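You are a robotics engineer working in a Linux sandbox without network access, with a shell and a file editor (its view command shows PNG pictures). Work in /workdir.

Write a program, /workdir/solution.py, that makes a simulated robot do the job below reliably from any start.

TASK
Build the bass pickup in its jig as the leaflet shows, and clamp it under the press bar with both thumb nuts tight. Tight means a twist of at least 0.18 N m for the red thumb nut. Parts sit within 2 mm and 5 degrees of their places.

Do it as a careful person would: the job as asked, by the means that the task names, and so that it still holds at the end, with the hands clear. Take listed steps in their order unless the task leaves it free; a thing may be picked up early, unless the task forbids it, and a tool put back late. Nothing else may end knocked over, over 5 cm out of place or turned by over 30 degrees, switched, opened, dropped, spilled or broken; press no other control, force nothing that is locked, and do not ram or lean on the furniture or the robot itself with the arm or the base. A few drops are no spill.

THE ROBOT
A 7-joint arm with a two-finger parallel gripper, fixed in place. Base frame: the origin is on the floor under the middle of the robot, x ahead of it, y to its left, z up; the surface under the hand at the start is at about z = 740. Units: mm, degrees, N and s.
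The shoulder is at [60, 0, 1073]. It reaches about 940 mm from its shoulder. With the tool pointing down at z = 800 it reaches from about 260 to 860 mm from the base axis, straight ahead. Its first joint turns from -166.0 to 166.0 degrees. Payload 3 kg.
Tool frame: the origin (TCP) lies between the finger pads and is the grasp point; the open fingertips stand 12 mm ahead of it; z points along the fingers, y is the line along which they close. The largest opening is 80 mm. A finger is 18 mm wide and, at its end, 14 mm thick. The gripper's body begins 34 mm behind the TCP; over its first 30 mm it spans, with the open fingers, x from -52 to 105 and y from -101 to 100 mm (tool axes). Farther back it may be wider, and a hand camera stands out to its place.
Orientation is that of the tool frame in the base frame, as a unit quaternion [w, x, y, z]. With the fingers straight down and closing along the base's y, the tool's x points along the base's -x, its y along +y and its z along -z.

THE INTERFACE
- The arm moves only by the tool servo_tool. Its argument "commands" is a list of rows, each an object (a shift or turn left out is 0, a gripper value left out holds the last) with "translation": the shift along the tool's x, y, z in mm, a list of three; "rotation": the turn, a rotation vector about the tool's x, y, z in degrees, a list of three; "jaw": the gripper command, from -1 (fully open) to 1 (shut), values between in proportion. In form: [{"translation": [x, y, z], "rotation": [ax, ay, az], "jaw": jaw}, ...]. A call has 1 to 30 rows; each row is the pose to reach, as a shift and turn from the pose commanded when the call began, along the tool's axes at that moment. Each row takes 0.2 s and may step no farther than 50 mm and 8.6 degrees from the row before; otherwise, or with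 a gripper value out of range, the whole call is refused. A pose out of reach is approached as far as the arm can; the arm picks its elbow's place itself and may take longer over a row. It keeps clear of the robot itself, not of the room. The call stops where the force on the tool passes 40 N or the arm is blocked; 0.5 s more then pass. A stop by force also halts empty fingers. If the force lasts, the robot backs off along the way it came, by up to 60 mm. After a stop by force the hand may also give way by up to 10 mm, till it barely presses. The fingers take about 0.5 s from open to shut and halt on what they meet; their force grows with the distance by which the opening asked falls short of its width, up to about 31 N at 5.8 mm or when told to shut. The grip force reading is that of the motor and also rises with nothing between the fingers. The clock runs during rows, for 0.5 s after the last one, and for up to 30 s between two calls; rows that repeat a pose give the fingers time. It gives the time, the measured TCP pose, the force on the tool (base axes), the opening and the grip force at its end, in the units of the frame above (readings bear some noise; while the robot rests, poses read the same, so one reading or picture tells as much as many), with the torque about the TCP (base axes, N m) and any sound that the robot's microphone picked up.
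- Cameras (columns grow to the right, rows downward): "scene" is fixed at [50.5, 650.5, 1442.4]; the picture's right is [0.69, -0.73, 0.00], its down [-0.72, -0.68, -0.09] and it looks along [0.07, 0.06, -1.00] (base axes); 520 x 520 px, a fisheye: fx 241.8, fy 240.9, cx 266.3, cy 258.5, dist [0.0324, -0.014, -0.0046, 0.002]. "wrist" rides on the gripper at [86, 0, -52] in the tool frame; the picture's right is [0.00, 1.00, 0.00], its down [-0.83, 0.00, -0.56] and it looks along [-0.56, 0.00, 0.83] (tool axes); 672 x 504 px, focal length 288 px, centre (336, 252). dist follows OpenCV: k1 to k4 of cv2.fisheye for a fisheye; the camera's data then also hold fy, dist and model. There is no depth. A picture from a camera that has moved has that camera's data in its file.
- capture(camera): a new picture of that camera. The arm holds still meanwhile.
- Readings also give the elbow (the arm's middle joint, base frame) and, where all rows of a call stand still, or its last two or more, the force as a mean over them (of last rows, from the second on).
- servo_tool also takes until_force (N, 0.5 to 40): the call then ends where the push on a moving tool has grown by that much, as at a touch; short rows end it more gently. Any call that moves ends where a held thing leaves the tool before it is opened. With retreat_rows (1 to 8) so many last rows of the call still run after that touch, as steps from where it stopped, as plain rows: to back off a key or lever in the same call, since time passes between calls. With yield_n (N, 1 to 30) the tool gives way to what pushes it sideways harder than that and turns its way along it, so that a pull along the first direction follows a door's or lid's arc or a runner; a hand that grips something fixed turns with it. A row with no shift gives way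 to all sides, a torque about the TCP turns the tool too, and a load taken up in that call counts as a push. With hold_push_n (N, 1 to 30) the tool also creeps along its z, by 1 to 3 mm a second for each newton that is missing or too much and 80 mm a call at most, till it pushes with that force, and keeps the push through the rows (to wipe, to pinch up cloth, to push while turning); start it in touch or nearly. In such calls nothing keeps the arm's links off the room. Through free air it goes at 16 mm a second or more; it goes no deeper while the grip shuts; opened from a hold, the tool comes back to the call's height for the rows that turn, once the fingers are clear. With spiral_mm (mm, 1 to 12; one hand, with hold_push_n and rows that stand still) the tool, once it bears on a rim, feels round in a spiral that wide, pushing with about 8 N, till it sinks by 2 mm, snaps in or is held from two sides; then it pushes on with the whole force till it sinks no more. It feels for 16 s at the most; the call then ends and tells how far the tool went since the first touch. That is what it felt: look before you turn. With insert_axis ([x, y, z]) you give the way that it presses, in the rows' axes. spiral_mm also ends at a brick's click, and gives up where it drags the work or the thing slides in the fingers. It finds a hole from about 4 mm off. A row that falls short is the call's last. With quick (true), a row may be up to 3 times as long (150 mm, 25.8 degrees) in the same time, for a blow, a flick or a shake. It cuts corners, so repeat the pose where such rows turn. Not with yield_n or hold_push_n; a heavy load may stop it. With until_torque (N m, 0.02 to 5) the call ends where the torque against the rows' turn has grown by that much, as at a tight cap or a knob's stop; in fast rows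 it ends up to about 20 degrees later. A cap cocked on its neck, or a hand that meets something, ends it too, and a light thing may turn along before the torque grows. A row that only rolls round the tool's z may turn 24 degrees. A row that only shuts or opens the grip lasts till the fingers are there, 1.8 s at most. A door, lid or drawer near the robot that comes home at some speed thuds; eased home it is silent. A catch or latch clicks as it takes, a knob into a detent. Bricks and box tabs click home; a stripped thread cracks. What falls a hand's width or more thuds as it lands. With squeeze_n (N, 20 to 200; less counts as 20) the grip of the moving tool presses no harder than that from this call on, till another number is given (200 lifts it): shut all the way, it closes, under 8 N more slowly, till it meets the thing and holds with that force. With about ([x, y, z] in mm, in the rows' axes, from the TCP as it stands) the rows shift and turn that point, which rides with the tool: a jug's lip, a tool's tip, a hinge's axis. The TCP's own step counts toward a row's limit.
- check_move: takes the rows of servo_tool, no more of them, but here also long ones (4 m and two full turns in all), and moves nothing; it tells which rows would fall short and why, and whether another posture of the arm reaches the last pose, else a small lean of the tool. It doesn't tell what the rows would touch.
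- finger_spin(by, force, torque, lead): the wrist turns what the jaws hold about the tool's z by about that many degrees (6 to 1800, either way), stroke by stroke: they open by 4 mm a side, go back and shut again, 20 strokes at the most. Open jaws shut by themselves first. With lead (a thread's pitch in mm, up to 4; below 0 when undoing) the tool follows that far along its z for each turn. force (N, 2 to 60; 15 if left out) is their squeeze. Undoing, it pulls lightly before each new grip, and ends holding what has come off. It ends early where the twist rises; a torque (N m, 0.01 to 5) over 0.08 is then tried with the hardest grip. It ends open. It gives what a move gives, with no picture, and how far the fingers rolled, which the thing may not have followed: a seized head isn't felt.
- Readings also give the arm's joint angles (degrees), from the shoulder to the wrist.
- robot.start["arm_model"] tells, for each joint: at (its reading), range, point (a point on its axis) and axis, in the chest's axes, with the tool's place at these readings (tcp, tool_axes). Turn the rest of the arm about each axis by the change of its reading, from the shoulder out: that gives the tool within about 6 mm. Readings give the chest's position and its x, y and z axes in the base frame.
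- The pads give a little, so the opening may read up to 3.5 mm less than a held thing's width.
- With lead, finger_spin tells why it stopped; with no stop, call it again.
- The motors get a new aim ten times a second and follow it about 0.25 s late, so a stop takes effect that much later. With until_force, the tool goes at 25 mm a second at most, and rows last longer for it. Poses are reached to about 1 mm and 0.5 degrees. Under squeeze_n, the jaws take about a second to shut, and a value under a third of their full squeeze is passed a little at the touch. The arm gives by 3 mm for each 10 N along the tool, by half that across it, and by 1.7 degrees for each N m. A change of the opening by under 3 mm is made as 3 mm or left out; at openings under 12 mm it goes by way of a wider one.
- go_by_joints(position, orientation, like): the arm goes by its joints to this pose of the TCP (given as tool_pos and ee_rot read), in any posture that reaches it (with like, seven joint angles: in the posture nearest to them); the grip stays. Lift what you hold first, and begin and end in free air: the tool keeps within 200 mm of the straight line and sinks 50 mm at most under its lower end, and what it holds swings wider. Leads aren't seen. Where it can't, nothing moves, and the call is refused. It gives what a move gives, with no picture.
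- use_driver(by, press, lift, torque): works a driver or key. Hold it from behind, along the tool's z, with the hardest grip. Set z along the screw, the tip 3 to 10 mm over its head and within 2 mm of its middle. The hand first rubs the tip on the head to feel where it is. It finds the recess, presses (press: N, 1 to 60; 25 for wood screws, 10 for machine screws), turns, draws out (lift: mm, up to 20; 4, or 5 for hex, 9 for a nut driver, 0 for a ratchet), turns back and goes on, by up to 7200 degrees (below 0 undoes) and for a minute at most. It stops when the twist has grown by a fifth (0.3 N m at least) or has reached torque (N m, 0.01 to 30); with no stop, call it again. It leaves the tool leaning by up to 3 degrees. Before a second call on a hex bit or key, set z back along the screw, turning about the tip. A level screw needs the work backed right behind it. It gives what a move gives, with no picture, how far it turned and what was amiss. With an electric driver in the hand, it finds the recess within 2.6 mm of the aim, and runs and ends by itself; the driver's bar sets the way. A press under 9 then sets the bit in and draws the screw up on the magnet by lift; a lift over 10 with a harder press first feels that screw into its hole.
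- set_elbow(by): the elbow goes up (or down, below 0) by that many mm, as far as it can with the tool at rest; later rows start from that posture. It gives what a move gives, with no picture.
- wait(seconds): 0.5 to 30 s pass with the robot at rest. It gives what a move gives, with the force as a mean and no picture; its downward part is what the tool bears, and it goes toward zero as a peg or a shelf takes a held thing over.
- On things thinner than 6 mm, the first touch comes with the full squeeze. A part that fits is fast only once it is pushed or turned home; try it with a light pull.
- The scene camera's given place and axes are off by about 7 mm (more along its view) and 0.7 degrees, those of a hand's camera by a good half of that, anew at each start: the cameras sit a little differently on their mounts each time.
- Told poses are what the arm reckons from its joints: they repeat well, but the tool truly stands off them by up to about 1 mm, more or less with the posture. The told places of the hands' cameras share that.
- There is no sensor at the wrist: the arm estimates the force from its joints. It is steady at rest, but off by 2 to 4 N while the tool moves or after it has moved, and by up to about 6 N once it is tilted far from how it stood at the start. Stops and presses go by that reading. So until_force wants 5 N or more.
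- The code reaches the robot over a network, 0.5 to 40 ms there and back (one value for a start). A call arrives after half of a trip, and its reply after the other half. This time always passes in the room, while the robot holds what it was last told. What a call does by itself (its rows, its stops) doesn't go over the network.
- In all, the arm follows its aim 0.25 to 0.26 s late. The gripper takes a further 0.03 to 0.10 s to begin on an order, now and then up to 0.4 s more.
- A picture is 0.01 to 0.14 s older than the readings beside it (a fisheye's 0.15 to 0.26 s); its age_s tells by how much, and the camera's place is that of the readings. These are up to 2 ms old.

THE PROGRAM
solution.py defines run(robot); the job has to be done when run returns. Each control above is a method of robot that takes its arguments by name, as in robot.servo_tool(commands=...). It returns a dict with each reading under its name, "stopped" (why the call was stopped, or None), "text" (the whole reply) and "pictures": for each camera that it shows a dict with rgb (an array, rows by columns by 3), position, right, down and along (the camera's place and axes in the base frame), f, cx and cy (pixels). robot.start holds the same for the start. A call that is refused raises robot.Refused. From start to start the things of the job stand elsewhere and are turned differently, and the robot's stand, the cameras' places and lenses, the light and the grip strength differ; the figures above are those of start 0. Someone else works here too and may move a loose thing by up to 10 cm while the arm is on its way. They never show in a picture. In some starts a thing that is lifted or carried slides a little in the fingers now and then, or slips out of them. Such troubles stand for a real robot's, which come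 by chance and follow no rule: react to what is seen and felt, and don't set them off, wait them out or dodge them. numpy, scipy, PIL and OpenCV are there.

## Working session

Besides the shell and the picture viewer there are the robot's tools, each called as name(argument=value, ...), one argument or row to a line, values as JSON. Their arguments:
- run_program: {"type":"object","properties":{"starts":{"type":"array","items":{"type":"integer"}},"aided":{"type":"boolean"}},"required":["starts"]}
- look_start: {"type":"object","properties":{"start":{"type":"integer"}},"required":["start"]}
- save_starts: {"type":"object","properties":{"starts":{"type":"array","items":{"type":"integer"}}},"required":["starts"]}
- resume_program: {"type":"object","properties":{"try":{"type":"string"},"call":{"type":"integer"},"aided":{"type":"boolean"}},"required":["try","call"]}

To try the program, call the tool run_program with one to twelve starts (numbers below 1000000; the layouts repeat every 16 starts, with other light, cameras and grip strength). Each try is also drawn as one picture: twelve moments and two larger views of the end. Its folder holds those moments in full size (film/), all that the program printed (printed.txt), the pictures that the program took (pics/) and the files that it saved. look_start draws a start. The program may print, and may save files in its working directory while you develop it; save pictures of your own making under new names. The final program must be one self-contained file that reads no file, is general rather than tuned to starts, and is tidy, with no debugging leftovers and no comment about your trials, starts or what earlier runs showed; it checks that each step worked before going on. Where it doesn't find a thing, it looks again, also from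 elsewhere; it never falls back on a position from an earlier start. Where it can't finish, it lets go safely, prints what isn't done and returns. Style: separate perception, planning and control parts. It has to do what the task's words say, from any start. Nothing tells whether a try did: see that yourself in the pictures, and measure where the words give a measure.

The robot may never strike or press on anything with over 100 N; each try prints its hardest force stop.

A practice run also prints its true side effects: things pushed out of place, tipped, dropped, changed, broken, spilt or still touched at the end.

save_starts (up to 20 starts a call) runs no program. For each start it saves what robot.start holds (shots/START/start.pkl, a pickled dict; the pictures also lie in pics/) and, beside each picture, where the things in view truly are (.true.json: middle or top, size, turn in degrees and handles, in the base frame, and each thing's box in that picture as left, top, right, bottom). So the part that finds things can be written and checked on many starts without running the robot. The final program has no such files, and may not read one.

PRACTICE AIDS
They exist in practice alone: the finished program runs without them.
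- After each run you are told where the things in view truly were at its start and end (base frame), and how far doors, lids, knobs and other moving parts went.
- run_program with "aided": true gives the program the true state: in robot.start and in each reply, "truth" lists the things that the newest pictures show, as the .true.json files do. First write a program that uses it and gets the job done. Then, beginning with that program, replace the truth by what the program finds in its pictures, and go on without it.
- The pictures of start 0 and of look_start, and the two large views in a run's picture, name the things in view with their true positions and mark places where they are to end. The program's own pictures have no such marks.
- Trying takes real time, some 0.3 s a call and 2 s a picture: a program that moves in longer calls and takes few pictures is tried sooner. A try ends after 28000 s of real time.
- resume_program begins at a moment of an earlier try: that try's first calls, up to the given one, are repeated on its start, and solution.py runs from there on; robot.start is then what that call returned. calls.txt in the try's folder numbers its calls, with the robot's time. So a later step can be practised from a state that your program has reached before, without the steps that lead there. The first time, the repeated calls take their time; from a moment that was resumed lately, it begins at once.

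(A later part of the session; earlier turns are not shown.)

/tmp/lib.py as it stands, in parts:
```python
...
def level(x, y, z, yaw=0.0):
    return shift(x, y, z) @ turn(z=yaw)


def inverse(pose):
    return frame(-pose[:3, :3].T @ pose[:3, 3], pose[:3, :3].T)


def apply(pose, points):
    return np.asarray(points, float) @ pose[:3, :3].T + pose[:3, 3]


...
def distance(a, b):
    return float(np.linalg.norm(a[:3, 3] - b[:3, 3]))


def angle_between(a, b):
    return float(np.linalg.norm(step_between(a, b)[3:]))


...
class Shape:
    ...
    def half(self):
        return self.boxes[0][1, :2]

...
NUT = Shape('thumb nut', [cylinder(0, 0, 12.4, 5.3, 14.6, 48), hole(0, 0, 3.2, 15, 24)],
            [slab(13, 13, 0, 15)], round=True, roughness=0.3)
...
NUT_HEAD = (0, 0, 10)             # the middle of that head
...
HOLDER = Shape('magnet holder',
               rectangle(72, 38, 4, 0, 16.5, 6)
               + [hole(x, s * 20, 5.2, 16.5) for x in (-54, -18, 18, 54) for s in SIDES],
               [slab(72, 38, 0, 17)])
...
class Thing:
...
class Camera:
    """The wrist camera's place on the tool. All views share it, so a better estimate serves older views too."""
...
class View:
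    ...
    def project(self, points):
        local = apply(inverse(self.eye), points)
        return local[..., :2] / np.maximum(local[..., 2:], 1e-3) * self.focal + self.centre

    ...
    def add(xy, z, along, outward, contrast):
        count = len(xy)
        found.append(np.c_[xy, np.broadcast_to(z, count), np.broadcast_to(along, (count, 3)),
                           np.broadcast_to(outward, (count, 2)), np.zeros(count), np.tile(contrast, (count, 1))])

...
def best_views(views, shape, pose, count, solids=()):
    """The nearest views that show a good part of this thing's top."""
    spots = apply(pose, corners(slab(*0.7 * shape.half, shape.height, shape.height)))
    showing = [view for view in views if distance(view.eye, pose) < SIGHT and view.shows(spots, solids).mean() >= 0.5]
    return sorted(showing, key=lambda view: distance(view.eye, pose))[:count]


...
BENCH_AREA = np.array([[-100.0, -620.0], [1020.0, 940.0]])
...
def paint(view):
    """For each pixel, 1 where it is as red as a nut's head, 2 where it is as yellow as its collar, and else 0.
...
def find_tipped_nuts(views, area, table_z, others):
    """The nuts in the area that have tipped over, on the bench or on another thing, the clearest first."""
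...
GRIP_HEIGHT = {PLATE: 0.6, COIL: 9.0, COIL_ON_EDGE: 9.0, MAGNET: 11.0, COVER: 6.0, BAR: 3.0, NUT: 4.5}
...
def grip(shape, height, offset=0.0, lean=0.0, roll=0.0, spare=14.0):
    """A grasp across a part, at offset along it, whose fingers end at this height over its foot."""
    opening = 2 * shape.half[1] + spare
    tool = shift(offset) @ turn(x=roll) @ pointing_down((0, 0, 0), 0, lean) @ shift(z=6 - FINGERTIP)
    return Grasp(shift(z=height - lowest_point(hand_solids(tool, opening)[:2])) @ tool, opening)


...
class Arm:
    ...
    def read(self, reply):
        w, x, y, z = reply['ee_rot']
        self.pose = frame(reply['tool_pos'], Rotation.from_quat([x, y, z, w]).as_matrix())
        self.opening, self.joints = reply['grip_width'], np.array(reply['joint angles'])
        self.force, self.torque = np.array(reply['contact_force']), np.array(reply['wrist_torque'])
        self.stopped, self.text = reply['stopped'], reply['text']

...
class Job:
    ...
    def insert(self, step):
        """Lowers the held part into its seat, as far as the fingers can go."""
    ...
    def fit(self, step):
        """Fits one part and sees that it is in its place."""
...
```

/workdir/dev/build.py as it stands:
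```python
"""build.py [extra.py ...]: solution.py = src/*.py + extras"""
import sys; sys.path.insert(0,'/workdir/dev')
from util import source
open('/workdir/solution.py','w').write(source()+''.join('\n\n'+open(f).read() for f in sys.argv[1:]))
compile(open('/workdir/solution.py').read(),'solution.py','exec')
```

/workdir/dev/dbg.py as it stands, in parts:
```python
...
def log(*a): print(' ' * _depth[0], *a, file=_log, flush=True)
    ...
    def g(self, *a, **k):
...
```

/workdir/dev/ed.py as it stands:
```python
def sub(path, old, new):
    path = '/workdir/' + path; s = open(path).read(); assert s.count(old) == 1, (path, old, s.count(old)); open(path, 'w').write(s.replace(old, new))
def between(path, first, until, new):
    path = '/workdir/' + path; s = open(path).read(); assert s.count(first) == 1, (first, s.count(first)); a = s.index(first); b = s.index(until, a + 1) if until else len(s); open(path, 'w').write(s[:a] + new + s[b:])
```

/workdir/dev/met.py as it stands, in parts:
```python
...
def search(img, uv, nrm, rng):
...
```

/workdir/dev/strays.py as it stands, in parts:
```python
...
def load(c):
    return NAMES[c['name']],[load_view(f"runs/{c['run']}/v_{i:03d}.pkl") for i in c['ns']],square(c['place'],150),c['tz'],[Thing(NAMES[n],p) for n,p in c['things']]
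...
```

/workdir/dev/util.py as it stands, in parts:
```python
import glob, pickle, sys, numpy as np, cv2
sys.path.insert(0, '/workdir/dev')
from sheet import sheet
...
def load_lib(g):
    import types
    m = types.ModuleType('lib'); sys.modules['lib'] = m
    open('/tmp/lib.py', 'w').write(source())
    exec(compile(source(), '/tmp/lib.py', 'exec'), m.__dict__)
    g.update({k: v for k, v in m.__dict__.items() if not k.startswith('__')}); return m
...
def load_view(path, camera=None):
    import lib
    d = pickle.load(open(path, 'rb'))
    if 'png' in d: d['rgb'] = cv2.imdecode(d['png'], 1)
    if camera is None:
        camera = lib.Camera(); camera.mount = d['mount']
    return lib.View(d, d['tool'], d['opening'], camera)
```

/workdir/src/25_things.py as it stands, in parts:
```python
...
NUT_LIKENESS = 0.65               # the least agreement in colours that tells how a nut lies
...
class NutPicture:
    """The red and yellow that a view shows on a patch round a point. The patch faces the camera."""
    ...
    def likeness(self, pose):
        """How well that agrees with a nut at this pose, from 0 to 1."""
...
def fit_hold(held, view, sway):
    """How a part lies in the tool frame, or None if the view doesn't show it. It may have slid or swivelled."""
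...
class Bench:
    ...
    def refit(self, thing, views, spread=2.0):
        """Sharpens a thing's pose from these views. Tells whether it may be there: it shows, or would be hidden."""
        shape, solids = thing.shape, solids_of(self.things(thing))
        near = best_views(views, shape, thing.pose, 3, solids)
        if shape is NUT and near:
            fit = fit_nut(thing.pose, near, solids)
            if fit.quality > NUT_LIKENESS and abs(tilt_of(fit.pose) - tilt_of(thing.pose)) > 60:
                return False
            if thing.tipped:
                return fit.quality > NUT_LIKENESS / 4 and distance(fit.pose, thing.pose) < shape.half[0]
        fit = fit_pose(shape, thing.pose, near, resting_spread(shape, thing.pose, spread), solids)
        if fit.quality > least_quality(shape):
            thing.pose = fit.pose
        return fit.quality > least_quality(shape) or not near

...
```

View /workdir/view/a.png

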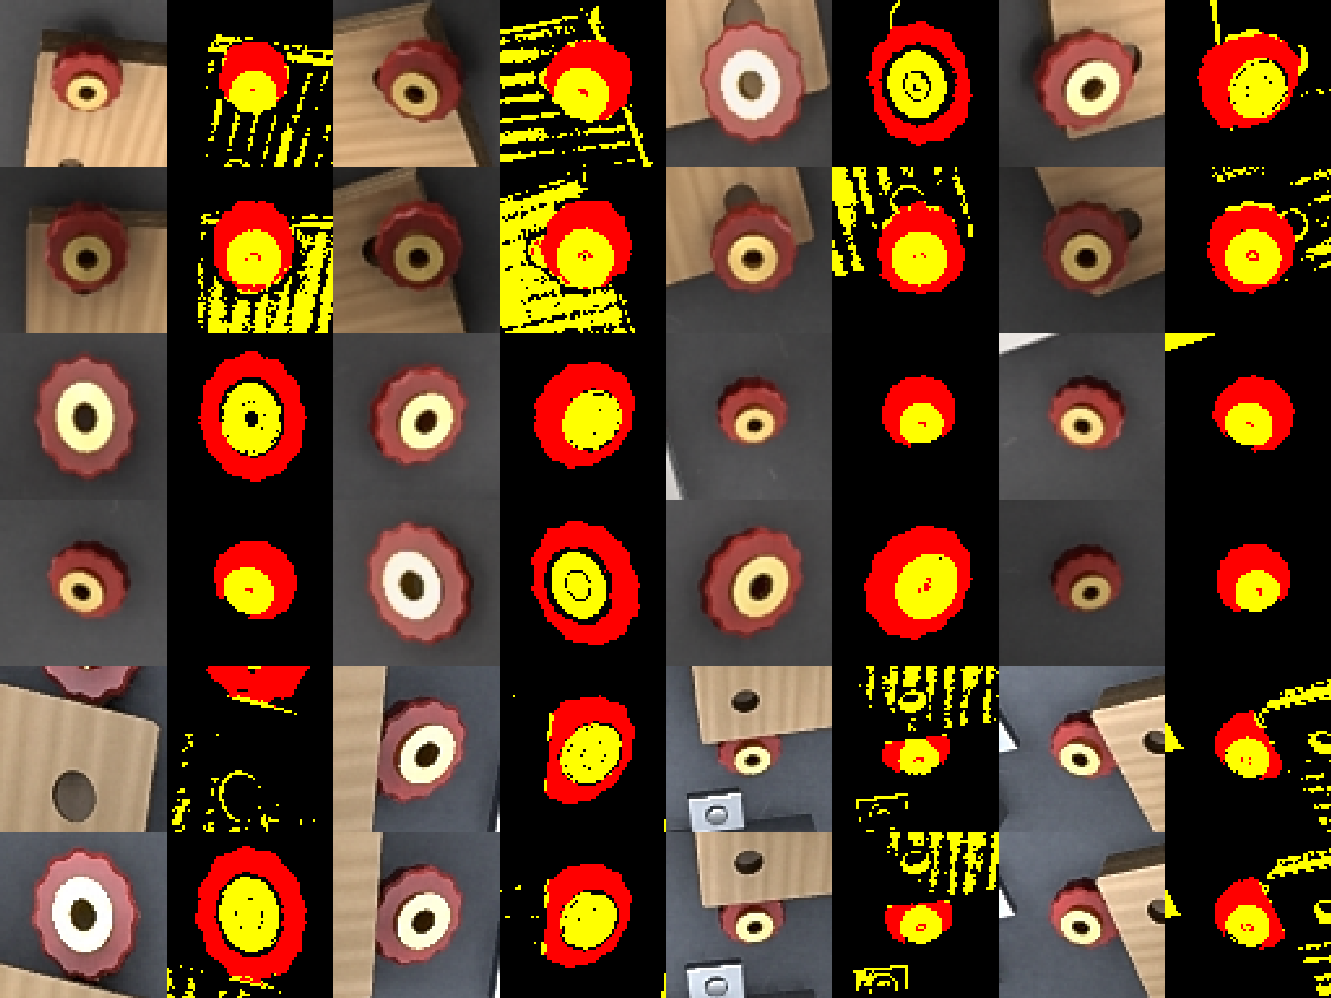

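```bash
cd /workdir && cat > dev/t48.py <<'EOF'
exec(open('dev/t45.py').read().split('for run in sys.argv')[0])
tiles=[]
for run in sys.argv[1:]:
    text=open(run+'/log.txt').read(); g=re.search(r'update \[(\d+), (\d+)\] new: (.*)',text); a,b=int(g.group(1)),int(g.group(2))
    things=[(n,np.array(x.split(),float)) for n,x in re.findall(r"'([a-z ]+)_?@\[([^\]]*)\]",g.group(3))]
    cam=m.Camera(); cam.mount=pickle.load(open(f'{run}/v_{b+9:03d}.pkl','rb'))['mount']
    views=[load_view(f'{run}/v_{k:03d}.pkl',cam) for k in range(a,b+1)]; notes.clear()
    m.find_tipped_nuts(views,BENCH_AREA,740.0,[Thing(HOLDER,level(0,0,0))])
    for xy,n,q in notes:
        name,p=min(things,key=lambda t:math.dist(t[1][:2],xy))
        if q.max()>0.44 and not (name=='thumb nut' and math.dist(p[:2],xy)<15):
            print(run[5:],xy,n,q,name,round(math.dist(p[:2],xy)))
            row=[]
            for v in (best_views(views,NUT,level(*xy,740),3)*2)[:3]:
                c=np.clip(v.project((*xy,750)).astype(int),32,[640,472]); s=np.s_[c[1]-32:c[1]+32,c[0]-32:c[0]+32]
                row+=[v.image[s].astype(np.uint8), np.array([[0,0,0],[255,0,0],[255,255,0]],np.uint8)[paint(v)[s]]]
            tiles.append(np.hstack(row))
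tiles=tiles[:16]+[np.zeros_like(tiles[0])]*(len(tiles[:16])%2)
cv2.imwrite('view/a.png',cv2.resize(np.vstack([np.hstack(tiles[i:i+2]) for i in range(0,len(tiles),2)]),None,fx=1.6,fy=1.6,interpolation=cv2.INTER_NEAREST)[...,::-1])
EOF
python3 dev/t48.py runs/027_start125 runs/027_start127 runs/027_start133 runs/029_start136 runs/022_start100 runs/022_start103 runs/022_start111 runs/024_start113 runs/024_start117
```

```text
027_start125 [889. 422.] 3 [0.   0.47 0.3 ] coil 172
027_start127 [962. 170.] 2 [0.   0.57 0.36] magnet 186
027_start127 [958. 280.] 3 [0.18 0.5  0.29] magnet 163
027_start133 [800. 581.] 2 [0.26 0.46 0.32] magnet 102
029_start136 [838. 491.] 3 [0.05 0.46 0.3 ] coil 131
022_start100 [501.  82.] 3 [0.87 0.74 0.55] thumb nut 15
022_start100 [891. 475.] 2 [0.27 0.49 0.22] magnet 137
022_start103 [660. 719.] 2 [0.37 0.45 0.37] magnet 96
022_start111 [749. -61.] 3 [0.92 0.67 0.49] thumb nut 15
024_start113 [970. 217.] 2 [0.   0.53 0.29] coil 250
024_start113 [967. 333.] 2 [0.38 0.62 0.34] coil 267
024_start117 [776. 327.] 3 [0.86 0.65 0.46] thumb nut 17
```

View /workdir/view/a.png

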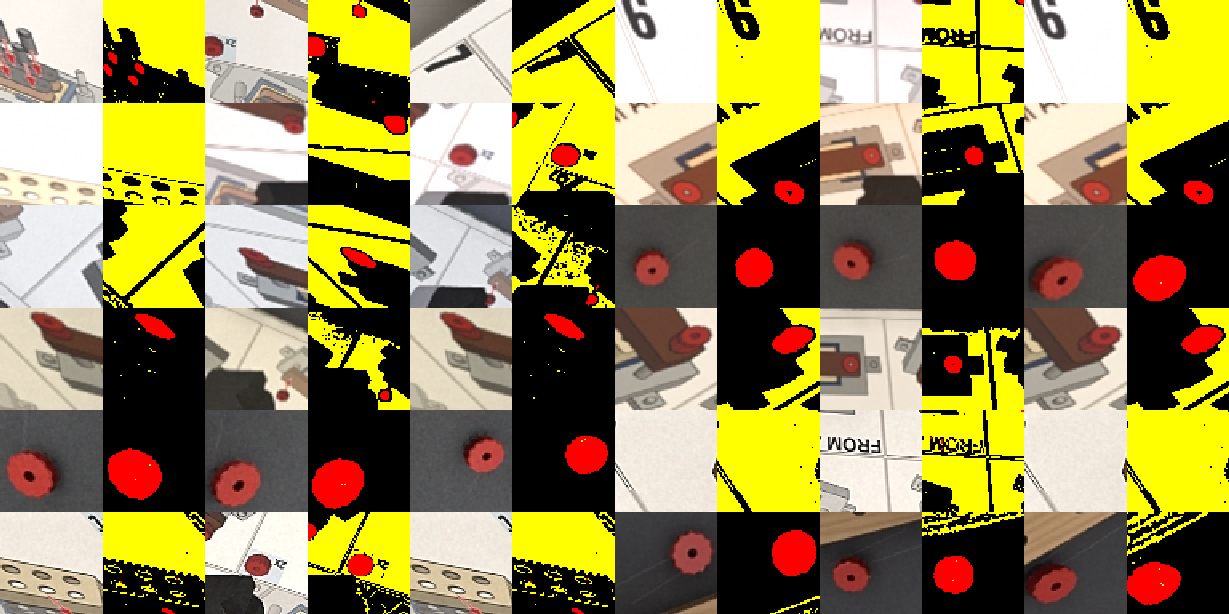

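```bash
cd /workdir && (timeout 400 python3 dev/t44.py runs/022_* runs/024_* | tail -4 > /tmp/a.txt 2>&1 &) ; timeout 400 python3 dev/t44.py runs/027_* runs/029_* | tail -4; python3 dev/t46.py runs/048_start167 runs/048_start165 | awk '{print}' | head -40; cat /tmp/a.txt; python3 dev/build.py dev/dbg.py dev/x13.py && grep -c "Glare turns" solution.py
```

```text
0 54 upright [0.89 0.9  0.93 0.94] margin [-0.31 -0.06 -0.04 -0.03]
1 54 upright [0.82 0.87 0.9  0.93] margin [-0.29 -0.14 -0.11 -0.06]
start167 77 180 t149 [0.59 0.45 0.9 ] [0.5 2.  0. ] 0
start167 78 180 t149 [0.38 0.33 0.87] [0.5 2.5 0. ] 0
start167 83 90 t59 [0.58 0.86 0.42] [-1.5  0.5  0. ] 40
start167 84 90 t59 [0.14 0.4  0.01] [-1.  0.  0.] 8
start167 89 90 t59 [0.58 0.86 0.43] [-0.5  1.   0. ] 40
start167 90 90 t59 [0.16 0.41 0.  ] [-1.  1.  0.] 2
start167 95 90 t59 [0.58 0.86 0.42] [-1.  0.  0.] 36
start167 96 90 t59 [0.17 0.41 0.  ] [-1.  1.  0.] 8
start165 33 180 t149 [0.59 0.46 0.9 ] [0. 1. 0.] 0
start165 34 180 t149 [0.45 0.34 0.88] [0.5 3.  0. ] 0
start165 39 90 t59 [0.63 0.9  0.46] [-1.   1.5  0. ] 2
start165 40 90 t59 [0.43 0.86 0.34] [-1.5  2.5  0. ] 12
start165 67 180 t160 [0.46 0.48 0.8 ] [0.5 0.  0. ] 0
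start165 68 180 t160 [0.4  0.43 0.76] [0.5 0.  0. ] 0
start165 73 180 t149 [0.  0.1 0.1] [18.5  3.5  0. ] 0
start165 78 180 t131 [0.51 0.4  0.8 ] [0. 0. 0.] 0
start165 79 180 t131 [0.46 0.42 0.76] [0. 0. 0.] 0
start165 84 90 t41 [0.51 0.9  0.44] [0.5 0.  0. ] 0
start165 85 90 t41 [0.52 0.92 0.42] [ 0.5 -0.5  0. ] 0
start165 102 180 t149 [0.59 0.47 0.92] [1. 0. 0.] 0
start165 103 180 t149 [0.37 0.34 0.82] [0.5 0.  0. ] 0
start165 108 90 t59 [0.63 0.88 0.46] [2.5 0.  0. ] 0
start165 109 90 t59 [0.43 0.86 0.35] [5. 0. 0.] 6
start165 126 180 t131 [0.53 0.41 0.81] [0.5 0.5 0. ] 0
start165 127 180 t131 [0.48 0.41 0.78] [0.5 0.5 0. ] 0
start165 132 90 t41 [0.52 0.89 0.43] [0.  0.5 0. ] 0
start165 133 90 t41 [0.51 0.92 0.43] [0.  0.5 0. ] 0
start165 145 180 t131 [0.49 0.4  0.79] [ 0.  -0.5  0. ] 0
start165 146 180 t131 [0.41 0.4  0.73] [ 0.  -0.5  0. ] 0
start165 151 90 t59 [0.62 0.88 0.45] [-2.  0.  0.] 2
start165 152 90 t59 [0.43 0.85 0.34] [-4.  0.  0.] 8
0 49 upright [0.9  0.9  0.93 0.94] margin [-0.32 -0.06 -0.04 -0.03]
1 49 upright [0.77 0.87 0.9  0.92] margin [-0.28 -0.13 -0.12 -0.06]
1
```

```bash
cd /workdir && cat > /tmp/e9.py <<'EOF'
import sys; sys.path.insert(0,'/workdir/dev')
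from ed import *
sub('src/25_things.py', '''                return fit.quality > NUT_LIKENESS / 4 and distance(fit.pose, thing.pose) < shape.half[0]
''', '''                moved = math.dist(apply(fit.pose, NUT_HEAD), apply(thing.pose, NUT_HEAD))
                return fit.quality > NUT_LIKENESS / 3 and moved < shape.half[0]
''')
EOF
python3 /tmp/e9.py; cat > dev/t49.py <<'EOF'
"""colour likeness of a nut in the fingers"""
import sys, time, re, os; sys.path.insert(0,'dev')
from util import *; m=load_lib(globals()); np.set_printoptions(precision=2, suppress=True, linewidth=200)
hold=inverse(grip(NUT,GRIP_HEIGHT[NUT]).tool); out=[]
for run in sys.argv[1:]:
    seen=set(); row=[]
    for l in open(run+'/log.txt'):
        g=re.search(r'fit fit_hold v(\d+) thumb nut q([\d.]+)',l)
        if g and g.group(1) not in seen and os.path.exists(f'{run}/v_{int(g.group(1)):03d}.pkl'):
            seen.add(g.group(1)); v=load_view(f'{run}/v_{int(g.group(1)):03d}.pkl'); h=fit_hold(Thing(NUT,hold),v,1.0)
            if h is None: row.append(f'v{g.group(1)}:None'); continue
            p=v.tool@h; k=NutPicture(v,apply(p,NUT_HEAD),[]).likeness(p); out.append(k)
            if k<0.85: row.append(f'v{g.group(1)}:eq{g.group(2)} {k:.2f} t{angle_between(h,hold):.0f}')
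    if row: print(run[5:],row,flush=True)
print(len(out),np.percentile(out,[0,1,5,50,100]))
EOF
(timeout 400 python3 dev/t49.py runs/022_* runs/024_* runs/048_* > /tmp/a.txt 2>&1 &) ; timeout 400 python3 dev/t49.py runs/027_* runs/029_* runs/045_*; sleep 10; cat /tmp/a.txt
```

```text
027_start122 ['v100:eq0.79 0.70 t1', 'v101:eq0.80 0.85 t1', 'v107:eq0.78 0.80 t0']
027_start124 ['v124:eq0.80 0.84 t1', 'v125:eq0.78 0.81 t1', 'v130:eq0.83 0.80 t1', 'v131:eq0.78 0.81 t1']
027_start126 ['v113:eq0.92 0.84 t30']
027_start127 ['v98:eq0.86 0.80 t1']
027_start130 ['v105:eq0.76 0.85 t0']
027_start131 ['v102:eq0.76 0.85 t0', 'v107:eq0.81 0.83 t1', 'v108:eq0.78 0.82 t1']
027_start133 ['v101:eq0.91 0.76 t20']
029_start123 ['v117:eq0.73 0.85 t0']
029_start135 ['v114:eq0.82 0.81 t1']
029_start136 ['v104:eq0.81 0.85 t1']
029_start137 ['v104:eq0.82 0.84 t0', 'v105:eq0.79 0.82 t0', 'v110:eq0.80 0.84 t1', 'v111:eq0.74 0.75 t0']
029_start138 ['v104:eq0.81 0.83 t0']
029_start139 ['v97:eq0.78 0.85 t1', 'v104:eq0.79 0.85 t0']
029_start141 ['v107:eq0.83 0.81 t0', 'v108:eq0.84 0.85 t0', 'v114:eq0.82 0.82 t0']
029_start143 ['v109:eq0.80 0.85 t0', 'v114:eq0.78 0.79 t1', 'v115:eq0.76 0.80 t1']
103 [0.7  0.75 0.8  0.87 0.92]
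022_start101 ['v95:eq0.79 0.83 t1', 'v101:eq0.94 0.80 t20', 'v104:eq0.81 0.85 t1']
022_start102 ['v111:eq0.81 0.69 t1']
022_start104 ['v105:eq0.80 0.84 t1', 'v106:eq0.76 0.81 t1']
022_start106 ['v138:eq0.75 0.69 t1', 'v145:eq0.69 0.82 t0']
022_start110 ['v103:eq0.83 0.83 t1', 'v108:eq0.89 0.82 t28', 'v112:eq0.80 0.82 t1']
022_start111 ['v100:eq0.82 0.82 t1']
024_start113 ['v98:eq0.87 0.76 t1', 'v99:eq0.84 0.82 t0', 'v105:eq0.80 0.80 t0']
024_start114 ['v106:eq0.83 0.83 t0', 'v107:eq0.83 0.84 t0', 'v112:eq0.83 0.84 t0', 'v113:eq0.78 0.82 t0']
024_start115 ['v109:eq0.78 0.85 t1']
024_start116 ['v108:eq0.82 0.83 t1', 'v114:eq0.76 0.84 t0']
024_start117 ['v108:eq0.96 0.76 t21', 'v112:eq0.78 0.81 t0']
024_start118 ['v152:eq0.77 0.84 t0']
024_start119 ['v109:eq0.81 0.85 t0', 'v115:eq0.79 0.80 t0']
048_start167 ['v36:eq0.47 0.79 t27', 'v43:eq0.85 0.81 t0', 'v103:eq0.84 0.81 t1']
048_start170 ['v28:eq0.82 0.74 t1', 'v74:eq0.70 0.43 t1']
126 [0.43 0.69 0.79 0.87 0.92]
```

```bash
cd /workdir && python3 dev/build.py dev/dbg.py dev/x13.py && grep -n "moved = math" solution.py
```

```text
974:                moved = math.dist(apply(fit.pose, NUT_HEAD), apply(thing.pose, NUT_HEAD))
```

run_program(
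  starts=[165,167,161,172],
  aided=true,
)

```text
start 165: the program ran to its end; ended at 540 s after 308 calls; force stops 0; side effects: none; picture: runs/049_start165/film.png
truly, at the start (base frame, mm): brass baseplate middle [437.0, 684.0, 746.0], turned -18.0 degrees; wound coil middle [437.0, 379.0, 747.0], turned -41.0 degrees; wound coil middle [333.0, 480.0, 747.0], turned -16.0 degrees; rod magnet middle [540.0, 572.0, 749.0], turned -74.0 degrees; rod magnet middle [686.0, 488.0, 749.0], turned -16.0 degrees; rod magnet middle [717.0, 522.0, 749.0], turned 19.0 degrees; rod magnet middle [521.0, 426.0, 749.0], turned -37.0 degrees; rod magnet middle [589.0, 580.0, 749.0], turned -3.0 degrees; rod magnet middle [819.0, 78.0, 749.0], turned -24.0 degrees; rod magnet middle [736.0, 406.0, 749.0], turned 18.0 degrees; pickup cover shell middle [233.0, 692.0, 748.0], turned -162.0 degrees; press bar middle [493.0, 210.0, 746.0], turned 145.0 degrees; red thumb nut middle [867.0, 216.0, 747.0], turned -125.0 degrees; red thumb nut middle [788.0, 316.0, 747.0], turned -32.0 degrees; plate rest middle [414.0, 555.0, 745.0], turned -45.0 degrees
truly, at the end (base frame, mm): brass baseplate middle [437.0, 684.0, 746.0], turned -18.0 degrees; wound coil middle [437.0, 379.0, 747.0], turned -41.0 degrees; wound coil middle [333.0, 480.0, 747.0], turned -16.0 degrees; rod magnet middle [589.0, 580.0, 749.0], turned -3.0 degrees; rod magnet middle [819.0, 78.0, 749.0], turned -24.0 degrees; rod magnet middle [736.0, 406.0, 749.0], turned 18.0 degrees; pickup cover shell middle [233.0, 692.0, 748.0], turned -162.0 degrees; press bar middle [493.0, 210.0, 746.0], turned 145.0 degrees; red thumb nut middle [867.0, 216.0, 747.0], turned -125.0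 degrees; red thumb nut middle [600.0, 259.0, 747.0], turned -122.0 degrees; magnet holder middle [732.0, 272.0, 748.0], turned -45.0 degrees; plate rest middle [414.0, 555.0, 745.0], turned -45.0 degrees; pickup leaflet middle [765.0, 668.0, 873.0], turned -48.0 degrees
  took thumb nut believed tilt 0 [788. 317.] lean 0 True
fetched; truth [(0, [788.0, 316.0, 776.0])]
dropped [(37, [758.0, 323.0, 750.0])]
Trying again: practice drop.
  took thumb nut believed tilt 0 [757. 324.] lean 0 True
  took thumb nut believed tilt 0 [627. 315.] lean 0 True
fetched; truth [(0, [627.0, 314.0, 776.0])]
dropped [(0, [649.0, 329.0, 747.0])]
Trying again: practice drop.
  took thumb nut believed tilt 0 [649. 329.] lean 0 True
fetched; truth [(0, [649.0, 329.0, 776.0])]
dropped [(0, [677.0, 348.0, 747.0])]
Trying again: practice drop.
  took thumb nut believed tilt 0 [677. 348.] lean 0 True
fetched; truth [(0, [677.0, 347.0, 777.0])]
dropped [(180, [700.0, 299.0, 764.0])]
Trying again: practice drop.
  took thumb nut believed tilt 180 [701. 298.] lean 49 True
  took thumb nut believed tilt 90 [687. 192.] lean 31 True
Trying again: the thumb nut no longer lies as it did.
  took thumb nut believed tilt 0 [609. 202.] lean 0 True
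fetched; truth [(0, [609.0, 202.0, 777.0])]
dropped [(180, [563.0, 272.0, 747.0])]
Trying again: practice drop.
  took thumb nut believed tilt 180 [563. 273.] lean 49 True
  took thumb nut believed tilt 90 [603. 248.] lean 49 True
  took thumb nut believed tilt 0 [602. 258.] lean 0 True
fetched; truth [(0, [602.0, 258.0, 777.0])]
real time 533 s, 297 calls, 96 pictures

start 167: the program ran to its end; ended at 495 s after 289 calls; force stops 0; side effects: none; picture: runs/049_start167/film.png
truly, at the start (base frame, mm): brass baseplate middle [71.0, 747.0, 746.0], turned 139.0 degrees; wound coil middle [547.0, 649.0, 747.0], turned 94.0 degrees; wound coil middle [351.0, 507.0, 747.0], turned 88.0 degrees; rod magnet middle [340.0, 680.0, 749.0], turned -163.0 degrees; rod magnet middle [629.0, 592.0, 749.0], turned -20.0 degrees; rod magnet middle [491.0, 389.0, 749.0], turned 176.0 degrees; rod magnet middle [651.0, 328.0, 749.0], turned -164.0 degrees; rod magnet middle [619.0, 632.0, 749.0], turned 24.0 degrees; rod magnet middle [429.0, 429.0, 749.0], turned -168.0 degrees; rod magnet middle [467.0, 404.0, 749.0], turned 64.0 degrees; rod magnet middle [650.0, 271.0, 749.0], turned 158.0 degrees; pickup cover shell middle [199.0, 657.0, 748.0], turned 122.0 degrees; press bar middle [718.0, 490.0, 746.0], turned -50.0 degrees; red thumb nut middle [541.0, 296.0, 747.0], turned -13.0 degrees; red thumb nut middle [748.0, 333.0, 747.0], turned 89.0 degrees
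truly, at the end (base frame, mm): brass baseplate middle [71.0, 747.0, 746.0], turned 139.0 degrees; wound coil middle [547.0, 649.0, 747.0], turned 94.0 degrees; wound coil middle [351.0, 507.0, 747.0], turned 88.0 degrees; rod magnet middle [340.0, 680.0, 749.0], turned -163.0 degrees; rod magnet middle [491.0, 389.0, 749.0], turned 176.0 degrees; rod magnet middle [651.0, 328.0, 749.0], turned -164.0 degrees; rod magnet middle [467.0, 404.0, 749.0], turned 64.0 degrees; rod magnet middle [650.0, 271.0, 749.0], turned 158.0 degrees; pickup cover shell middle [199.0, 657.0, 748.0], turned 122.0 degrees; press bar middle [718.0, 490.0, 746.0], turned -50.0 degrees; red thumb nut middle [740.0, 339.0, 747.0], turned 133.0 degrees; magnet holder middle [590.0, 414.0, 748.0], turned -45.0 degrees
  took thumb nut believed tilt 0 [541. 297.] lean 0 True
fetched; truth [(0, [541.0, 296.0, 776.0])]
dropped []
Trying again: practice drop.
  took thumb nut believed tilt 180 [483. 349.] lean 31 True
  took thumb nut believed tilt 90 [293. 529.] lean 31 True
  took thumb nut believed tilt 0 [297. 522.] lean 0 True
fetched; truth [(0, [297.0, 522.0, 776.0])]
dropped [(180, [279.0, 536.0, 747.0])]
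Trying again: practice drop.
  took thumb nut believed tilt 180 [279. 537.] lean 49 True
  took thumb nut believed tilt 90 [311. 516.] lean 49 True
  took thumb nut believed tilt 0 [302. 519.] lean 0 True
fetched; truth [(0, [302.0, 518.0, 776.0])]
dropped [(0, [303.0, 530.0, 747.0])]
Trying again: practice drop.
  took thumb nut believed tilt 0 [303. 530.] lean 0 True
fetched; truth [(0, [303.0, 530.0, 776.0])]
dropped [(90, [319.0, 521.0, 753.0])]
Trying again: practice drop.
  took thumb nut believed tilt 0 [748. 334.] lean 0 True
fetched; truth [(0, [748.0, 333.0, 776.0])]
dropped [(0, [749.0, 333.0, 747.0])]
Trying again: practice drop.
  took thumb nut believed tilt 0 [749. 334.] lean 0 True
fetched; truth [(0, [750.0, 333.0, 776.0])]
real time 504 s, 278 calls, 89 pictures

start 161: the program ran to its end; ended at 637 s after 366 calls; force stops 0; side effects: none; picture: runs/049_start161/film.png
truly, at the start (base frame, mm): brass baseplate middle [714.0, 432.0, 746.0], turned 144.0 degrees; wound coil middle [458.0, 174.0, 747.0], turned -67.0 degrees; wound coil middle [720.0, 230.0, 747.0], turned 94.0 degrees; rod magnet middle [435.0, 77.0, 749.0], turned -83.0 degrees; rod magnet middle [633.0, -180.0, 749.0], turned -119.0 degrees; rod magnet middle [580.0, 315.0, 749.0], turned -26.0 degrees; rod magnet middle [586.0, -137.0, 749.0], turned -7.0 degrees; rod magnet middle [696.0, -257.0, 749.0], turned 19.0 degrees; rod magnet middle [697.0, -87.0, 749.0], turned 35.0 degrees; rod magnet middle [743.0, -68.0, 749.0], turned 117.0 degrees; rod magnet middle [436.0, -197.0, 749.0], turned -33.0 degrees; pickup cover shell middle [572.0, 530.0, 748.0], turned -131.0 degrees; press bar middle [852.0, -151.0, 746.0], turned -160.0 degrees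; red thumb nut middle [494.0, -9.0, 747.0], turned -170.0 degrees; red thumb nut middle [554.0, 188.0, 747.0], turned -84.0 degrees; magnet holder middle [610.0, -25.0, 748.0], turned -90.0 degrees
truly, at the end (base frame, mm): brass baseplate middle [714.0, 432.0, 746.0], turned 144.0 degrees; wound coil middle [458.0, 174.0, 747.0], turned -67.0 degrees; wound coil middle [720.0, 230.0, 747.0], turned 94.0 degrees; rod magnet middle [435.0, 77.0, 749.0], turned -83.0 degrees; rod magnet middle [580.0, 315.0, 749.0], turned -26.0 degrees; pickup cover shell middle [572.0, 530.0, 748.0], turned -131.0 degrees; press bar middle [852.0, -151.0, 746.0], turned -160.0 degrees; red thumb nut middle [500.0, 240.0, 747.0], turned 81.0 degrees; plate rest middle [585.0, 400.0, 745.0], turned -90.0 degrees; pickup leaflet middle [928.0, 252.0, 873.0], turned -89.0 degrees
  took thumb nut believed tilt 0 [554. 188.] lean 0 True
fetched; truth [(0, [554.0, 188.0, 776.0])]
dropped []
Trying again: practice drop.
  took thumb nut believed tilt 180 [537. 102.] lean 31 True
  took thumb nut believed tilt 90 [493. 230.] lean 31 True
  took thumb nut believed tilt 0 [499. 243.] lean 0 True
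fetched; truth [(0, [500.0, 243.0, 776.0])]
dropped [(180, [530.0, 90.0, 747.0])]
Trying again: practice drop.
  took thumb nut believed tilt 0 [495.  -9.] lean 0 True
fetched; truth [(0, [494.0, -9.0, 776.0])]
dropped []
Trying again: practice drop.
  took thumb nut believed tilt 180 [530.  90.] lean 31 True
  took thumb nut believed tilt 90 [490. 228.] lean 31 True
  took thumb nut believed tilt 0 [499. 243.] lean 0 True
fetched; truth []
dropped []
Trying again: practice drop.
  took thumb nut believed tilt 180 [485. 245.] lean 49 True
  took thumb nut believed tilt 90 [502. 228.] lean 49 True
  took thumb nut believed tilt 0 [502. 238.] lean 0 True
fetched; truth []
dropped []
Trying again: practice drop.
  took thumb nut believed tilt 180 [493. 155.] lean 49 True
  took thumb nut believed tilt 90 [505. 230.] lean 49 True
  took thumb nut believed tilt 0 [503. 236.] lean 0 True
fetched; truth []
real time 626 s, 355 calls, 112 pictures

start 172: the program ran to its end; ended at 621 s after 357 calls; force stops 0; side effects: none; picture: runs/049_start172/film.png
truly, at the start (base frame, mm): brass baseplate middle [570.0, 385.0, 754.0], turned -180.0 degrees; wound coil middle [550.0, 217.0, 747.0], turned -75.0 degrees; wound coil middle [747.0, 521.0, 747.0], turned 47.0 degrees; rod magnet middle [723.0, 248.0, 749.0], turned -52.0 degrees; rod magnet middle [563.0, 285.0, 749.0], turned -78.0 degrees; rod magnet middle [689.0, 78.0, 749.0], turned -162.0 degrees; rod magnet middle [698.0, -172.0, 749.0], turned -172.0 degrees; rod magnet middle [733.0, 294.0, 749.0], turned 33.0 degrees; rod magnet middle [673.0, -116.0, 749.0], turned -20.0 degrees; rod magnet middle [765.0, 273.0, 749.0], turned 32.0 degrees; rod magnet middle [420.0, -43.0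, 749.0], turned -28.0 degrees; pickup cover shell middle [502.0, 592.0, 748.0], turned 41.0 degrees; press bar middle [747.0, 91.0, 746.0], turned -93.0 degrees; red thumb nut middle [530.0, 136.0, 747.0], turned -40.0 degrees; red thumb nut middle [455.0, 142.0, 747.0], turned 117.0 degrees; magnet holder middle [610.0, -25.0, 748.0], turned -90.0 degrees
truly, at the end (base frame, mm): brass baseplate middle [570.0, 385.0, 754.0], turned -180.0 degrees; wound coil middle [550.0, 217.0, 747.0], turned -75.0 degrees; wound coil middle [747.0, 521.0, 747.0], turned 47.0 degrees; rod magnet middle [723.0, 248.0, 749.0], turned -52.0 degrees; rod magnet middle [563.0, 285.0, 749.0], turned -78.0 degrees; rod magnet middle [733.0, 294.0, 749.0], turned 33.0 degrees; rod magnet middle [765.0, 273.0, 749.0], turned 32.0 degrees; pickup cover shell middle [502.0, 592.0, 748.0], turned 41.0 degrees; press bar middle [747.0, 91.0, 746.0], turned -93.0 degrees; red thumb nut middle [578.0, 66.0, 747.0], turned 50.0 degrees; red thumb nut middle [460.0, 139.0, 747.0], turned 164.0 degrees; magnet holder middle [610.0, -25.0, 748.0], turned -90.0 degrees; plate rest middle [597.0, 431.0, 745.0], turned -96.0 degrees; pickup leaflet middle [887.0, 243.0, 873.0], turned -90.0 degrees
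  took thumb nut believed tilt 0 [530. 136.] lean 1 True
fetched; truth [(0, [530.0, 135.0, 776.0])]
dropped [(180, [578.0, 66.0, 747.0])]
Trying again: practice drop.
  took thumb nut believed tilt 0 [455. 141.] lean 0 True
fetched; truth [(0, [455.0, 141.0, 776.0])]
dropped [(180, [578.0, 66.0, 747.0])]
Trying again: practice drop.
  took thumb nut believed tilt 180 [424. 131.] lean 49 True
  took thumb nut believed tilt 90 [446. 131.] lean 49 True
Trying again: the thumb nut no longer lies as it did.
  took thumb nut believed tilt 0 [422.  79.] lean 0 True
fetched; truth [(0, [422.0, 79.0, 777.0])]
dropped [(37, [473.0, 97.0, 750.0])]
Trying again: practice drop.
  took thumb nut believed tilt 0 [478.  97.] lean 0 True
  took thumb nut believed tilt 0 [480.  99.] lean 0 True
fetched; truth [(0, [480.0, 99.0, 776.0])]
dropped [(180, [578.0, 66.0, 747.0])]
Trying again: practice drop.
  took thumb nut believed tilt 180 [458.  83.] lean 49 True
  took thumb nut believed tilt 90 [457.  69.] lean 49 True
  took thumb nut believed tilt 0 [460.  77.] lean 0 True
fetched; truth [(0, [460.0, 77.0, 776.0])]
dropped [(180, [578.0, 66.0, 747.0])]
Trying again: practice drop.
  took thumb nut believed tilt 180 [447. 146.] lean 49 True
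  took thumb nut believed tilt 90 [463. 129.] lean 49 True
  took thumb nut believed tilt 0 [462. 137.] lean 0 True
fetched; truth [(0, [461.0, 137.0, 777.0])]
real time 616 s, 346 calls, 108 pictures
```

```bash
cd /workdir && python3 dev/build.py && cp solution.py dev/final_c.py && rm -rf dev/src_c && cp -r src dev/src_c && diff dev/final_a.py solution.py | grep -v '^<' | cut -c1-125 | sed -n 1,260p; python3 -m pyflakes solution.py 2>&1 | head; awk 'length>120' solution.py | wc -l; grep -n "open(\|pickle\|truth\|import" solution.py
```

```text
67a68,71
> def angle_between(a, b):
>     return float(np.linalg.norm(step_between(a, b)[3:]))
> 
> 
231a236,239
> NUT_HULLS = [np.array([radius * heading(angle) + (0, 0, z) for angle in range(0, 360, 20) for z in heights])
>              for radius, heights in ((12.7, (5.2, 14.8)), (7.0, (0, 5.2)))]      # its red head and its brass collar
> NUT_HEAD = (0, 0, 10)             # the middle of that head
> NUT_TILTS = (0, 90, 180)          # a nut rests upright, on its rim or upside down
260c268,282
---
>         return self.shape is MAGNET and tilt_of(self.pose) > 80
> 
>     @property
>     def tipped(self):
>         return self.shape is NUT and tilt_of(self.pose) > 80
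> 
> 
> def nut_floor(pose):
>     return apply(pose, np.vstack(NUT_HULLS))[:, 2].min()
> 
> 
> def tilted_nut(tilt):
>     """The pose of a nut that is tilted toward x and touches the level of the origin, with its head over it."""
>     pose = turn(y=tilt) @ inverse(shift(*NUT_HEAD))
>     return shift(z=-nut_floor(pose)) @ pose
718a741
> NUT_LIKENESS = 0.65               # the least agreement in colours that tells how a nut lies
756a780,783
> def inside(pose, area):
>     return np.all((pose[:2, 3] > area[0]) & (pose[:2, 3] < area[1]))
> 
> 
759c786
---
>     core = [(thing.pose, slab(*thing.shape.half / 2, 0.5, thing.shape.height - 1))]
780a808,899
> @functools.lru_cache(32)
> def paint(view):
>     """For each pixel, 1 where it is as red as a nut's head, 2 where it is as yellow as its collar, and else 0.
> 
>     Glare turns the head pink and the collar white.
>     """
>     tints = -np.diff(np.log(view.image + 10), axis=2)
>     redness, yellowness = np.moveaxis(tints - np.median(tints, axis=(0, 1)), 2, 0)
>     red = redness > 0.22 + np.clip(2.5 * yellowness, 0, 0.33)
>     return np.where((yellowness > 0.3) | (view.image[..., 1] > 225), 2, red).astype(np.uint8)
> 
> 
> class NutPicture:
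>     """The red and yellow that a view shows on a patch round a point. The patch faces the camera."""
>     REACH, PITCH = 30.0, 0.7
> 
>     def __init__(self, view, point, solids):
>         steps = np.arange(0, 2 * self.REACH, self.PITCH)
>         patch = frame(point, view.eye[:3, :3]) @ shift(-self.REACH, -self.REACH)
>         grid = apply(patch, np.stack(np.meshgrid(steps, steps, [0]), -1)[:, :, 0])
>         self.seen = view.sample(view.project(grid), paint(view), cv2.INTER_NEAREST)
>         self.shown = view.shows(grid, solids)
>         self.to_patch = inverse(patch)
>         self.eye = apply(self.to_patch, view.eye[:3, 3])
> 
>     def likeness(self, pose):
>         """How well that agrees with a nut at this pose, from 0 to 1."""
>         pose, drawn = self.to_patch @ pose, np.zeros_like(self.seen)
>         collar_nearer = apply(inverse(pose), self.eye)[2] < 5
>         for colour in (1, 2) if collar_nearer else (2, 1):
>             rays = apply(pose, NUT_HULLS[colour - 1]) - self.eye
>             cells = (self.eye - rays * self.eye[2] / rays[:, 2:])[:, :2] / self.PITCH
>             cv2.fillConvexPoly(drawn, cv2.convexHull(np.rint(16 * cells).astype(np.int32)), colour, shift=4)
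>         counted = self.shown & ((drawn > 0) | (self.seen == 1))
>         return (drawn == self.seen)[counted].sum() / (counted.sum() + 30)
> 
> 
> def fit_nut(guess, views, solids):
>     """Fits a nut by its colours, in whichever way it rests: as guessed, unless another way fits clearly better."""
>     head, floor = apply(guess, NUT_HEAD), nut_floor(guess)
>     pictures = [NutPicture(view, head, solids) for view in views]
> 
>     def climb(tilt, yaw):
>         @functools.cache
>         def fit_at(x, y, turned):
>             pose = level(head[0] + x, head[1] + y, floor, yaw + 4 * turned) @ resting
>             return Fit(pose, np.mean([picture.likeness(pose) for picture in pictures]))
> 
>         resting, place, axes = tilted_nut(tilt), np.zeros(3), np.eye(3)[:3 if tilt % 180 else 2]
>         for step in (4, 4, 4, 2, 2, 2, 1, 1, 1, 0.5, 0.5):
>             place = max(place + step * np.vstack([np.zeros(3), axes, -axes]), key=lambda at: fit_at(*at).quality)
>         return fit_at(*place)
> 
>     yaw = math.degrees(math.atan2(-guess[0, 1], guess[1, 1]))
>     fits = [climb(tilt, yaw + more) for tilt in NUT_TILTS for more in range(0, 360, 60 if tilt % 180 else 360)]
>     return max(fits, key=lambda fit: fit.quality + 0.15 / len(views) * (angle_between(fit.pose, guess) < 30))
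> 
> 
> def broad_tops(things, table_z):
>     """The heights of the tops on which a small part can come to rest."""
>     room = Room(solids_of(things))
>     tops = (2 * room.middles[:, 2] - room.lowest)[room.halves[:, :2].min(1) > 8]
>     return np.unique(np.round(tops[tops < table_z + 55]))
> 
> 
> def red_spots(view, foot_z):
>     """Where on this level a nut would have to stand to show as one of the view's red spots of about its size."""
>     _, _, boxes, middles = cv2.connectedComponentsWithStats(np.uint8(paint(view) == 1))
>     points = view.on_plane(middles[1:], foot_z + NUT_HEAD[2])
>     sizes = boxes[1:, cv2.CC_STAT_AREA] * (np.linalg.norm(points - view.eye[:3, 3], axis=1) / view.focal) ** 2
>     return [level(x, y, foot_z) for x, y, _ in points[(sizes > 100) & (sizes < 1500)]]
> 
> 
> def find_tipped_nuts(views, area, table_z, others):
>     """The nuts in the area that have tipped over, on the bench or on another thing, the clearest first."""
>     solids, tried, fits = solids_of(others), [], []
>     room = Room(solids)
>     for foot_z, view in itertools.product([table_z, *broad_tops(others, table_z)], views):
>         for guess in red_spots(view, foot_z):
>             borne = foot_z == table_z or Room([(guess, slab(4, 4, -1.5, 0))]).clearance(room) < 0
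>             if (inside(guess, area) and borne and Room([(guess, slab(4, 4, 1.5, 12))]).clearance(room) > 0
>                     and all(distance(guess, other) > 8 for other in tried)):
>                 tried.append(guess)
>                 near = best_views(views, NUT, guess, 3)
>                 fits += [fit_nut(guess, near, solids)] if len(near) > 1 else []
>     nuts = []
>     for fit in sorted(fits, key=lambda fit: -fit.quality):
>         if fit.quality > NUT_LIKENESS and all(distance(fit.pose, nut.pose) > 24 for nut in nuts):
>             nuts.append(Thing(NUT, fit.pose))
>     return [nut for nut in nuts if nut.tipped]
> 
> 
790,791c909
---
>         heights, count = broad_tops(others, table_z), 100
850a969,975
>         if shape is NUT and near:
>             fit = fit_nut(thing.pose, near, solids)
>             if fit.quality > NUT_LIKENESS and abs(tilt_of(fit.pose) - tilt_of(thing.pose)) > 60:
>                 return False
>             if thing.tipped:
>                 moved = math.dist(apply(fit.pose, NUT_HEAD), apply(thing.pose, NUT_HEAD))
>                 return fit.quality > NUT_LIKENESS / 3 and moved < shape.half[0]
858,859c983,985
---
>         shown = [thing for thing in self.loose
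>                  if inside(thing.pose, area) and best_views(views, thing.shape, thing.pose, 1)]
>         others = [thing for thing in self.things() if thing.shape is not NUT or thing not in shown]
860a987,988
>         if self.missing(NUT):
>             self.loose += find_tipped_nuts(views, area, self.table_z, others)[:self.missing(NUT)]
973a1102
> LEAST_LEAN = -49.0                # leaning farther the other way, it would set its own body on the bench
1028c1157
---
>              Grasp(inverse(ON_ITS_SIDE) @ finger_edge((4.5, 0, height), 0, LEAST_LEAN), 2 * MAGNET.half[1] + spare))
1046a1176,1189
> @functools.cache
> def tipped_grips(tilt, righting):
>     """(drawback, grasp) pairs across the head of a tipped nut. Righting ones let the hand turn it up by a quarter."""
>     nut, grips = Thing(NUT, tilted_nut(tilt)), []
>     yaws, leans = range(0, 360, 15 if tilt == 180 else 180), (LEAST_LEAN, -20, 0, 20, MOST_LEAN)
>     for yaw, lean, height, spare in itertools.product(yaws, leans, (0.8, 3.2), (14, 7)):
>         opening = 2 * NUT.half[1] + spare
>         tool = pointing_down(apply(nut.pose, NUT_HEAD), yaw, lean) @ shift(z=6 - FINGERTIP)
>         tool = shift(z=max(0, height - lowest_point(hand_solids(tool, opening)[:2]))) @ tool
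>         if not righting or tilt_of(release_poses(as_gripped(nut, tool))[1]) < tilt - 45:
>             grips.append((abs(lean + 15) / 8 + height + (14 - spare) / 2, Grasp(inverse(nut.pose) @ tool, opening)))
>     return grips
> 
> 
1059a1203,1204
>     if thing.tipped:
>         return [tool]
1071c1216
---
>     up = unit(hold[:3, 2] * [1, 0, 1]) if thing.shape.round else hold[:3, 2]
1085c1230,1231
---
>     A part that is a little aslant settles by itself. Where the hand can't lean far enough to stand it up, a magnet is
>     laid down, and a nut is set on its rim or else on its head.
1087,1088c1233,1239
---
>     lean = math.degrees(math.atan2(held.pose[2, 0], -held.pose[2, 2]))
>     if held.shape is NUT:
>         for tilt in (0, 90, -90, 180):
>             beyond = wrap(lean - tilt) - np.clip(wrap(lean - tilt), LEAST_LEAN, MOST_LEAN)
>             if abs(beyond) < 15:
>                 return tilted_nut(tilt + beyond), turn(z=180 * (tilt < 0)) @ tilted_nut(abs(tilt))
>     beyond, aslant = lean % 360 - MOST_LEAN, shift()
1138c1289
---
>         """A grasp with which the part can be fitted or, if it has fallen over, turned up. Or None."""
1140a1292,1293
>         if thing.tipped:
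>             return self.best_grasp(thing, tipped_grips(round(tilt_of(thing.pose)), True), least)
1147a1301,1302
>         if thing.tipped:
>             return self.best_grasp(thing, tipped_grips(round(tilt_of(thing.pose)), False), least)
1214c1369
---
>             spots.sort(key=lambda spot: angle_between(tool @ held.pose, spot @ released))
1304,1305c1459,1460
---
>         flat = thing.shape not in (MAGNET, COIL_ON_EDGE) and not thing.tipped
>         poses = flat and not bench.on_top_of_something(thing) and planner.drag(thing)
1469a1625
> LAST_STRETCH = 1.5                # fingers that are to end right over the bench feel their way down so far
1587c1743
---
>             raise Setback(f'the {thing.shape.name} no longer lies as it did')
1609c1765
---
>         if arm.lower(arm.pose[2, 3] - tool[2, 3] - feel_bench * LAST_STRETCH, 2.0) > 2.5:
1614,1615c1770,1771
---
>             arm.settle(shift(z=LAST_STRETCH) @ tool, 1.0)
>             arm.lower(LAST_STRETCH + 3.3, 0.5)
1625c1781
---
>         if not (thing.tipped or held_crosswise(self.held)):
1652c1808
---
>         if placed.fallen or placed.shape is NUT and tilt_of(released) > 5:
python3.13: No module named pyflakes
0
7:import collections
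8:import functools
9:import heapq
10:import itertools
11:import math
12:from dataclasses import dataclass, field
14:import cv2
15:import numpy as np
16:from scipy import ndimage
17:from scipy.spatial.transform import Rotation
```

```bash
cd /workdir && cmp solution.py dev/final_c.py && echo same && wc -l solution.py && python3 -c "import ast;ast.parse(open('solution.py').read());print('ok')"
```

```text
same
2044 solution.py
ok
```

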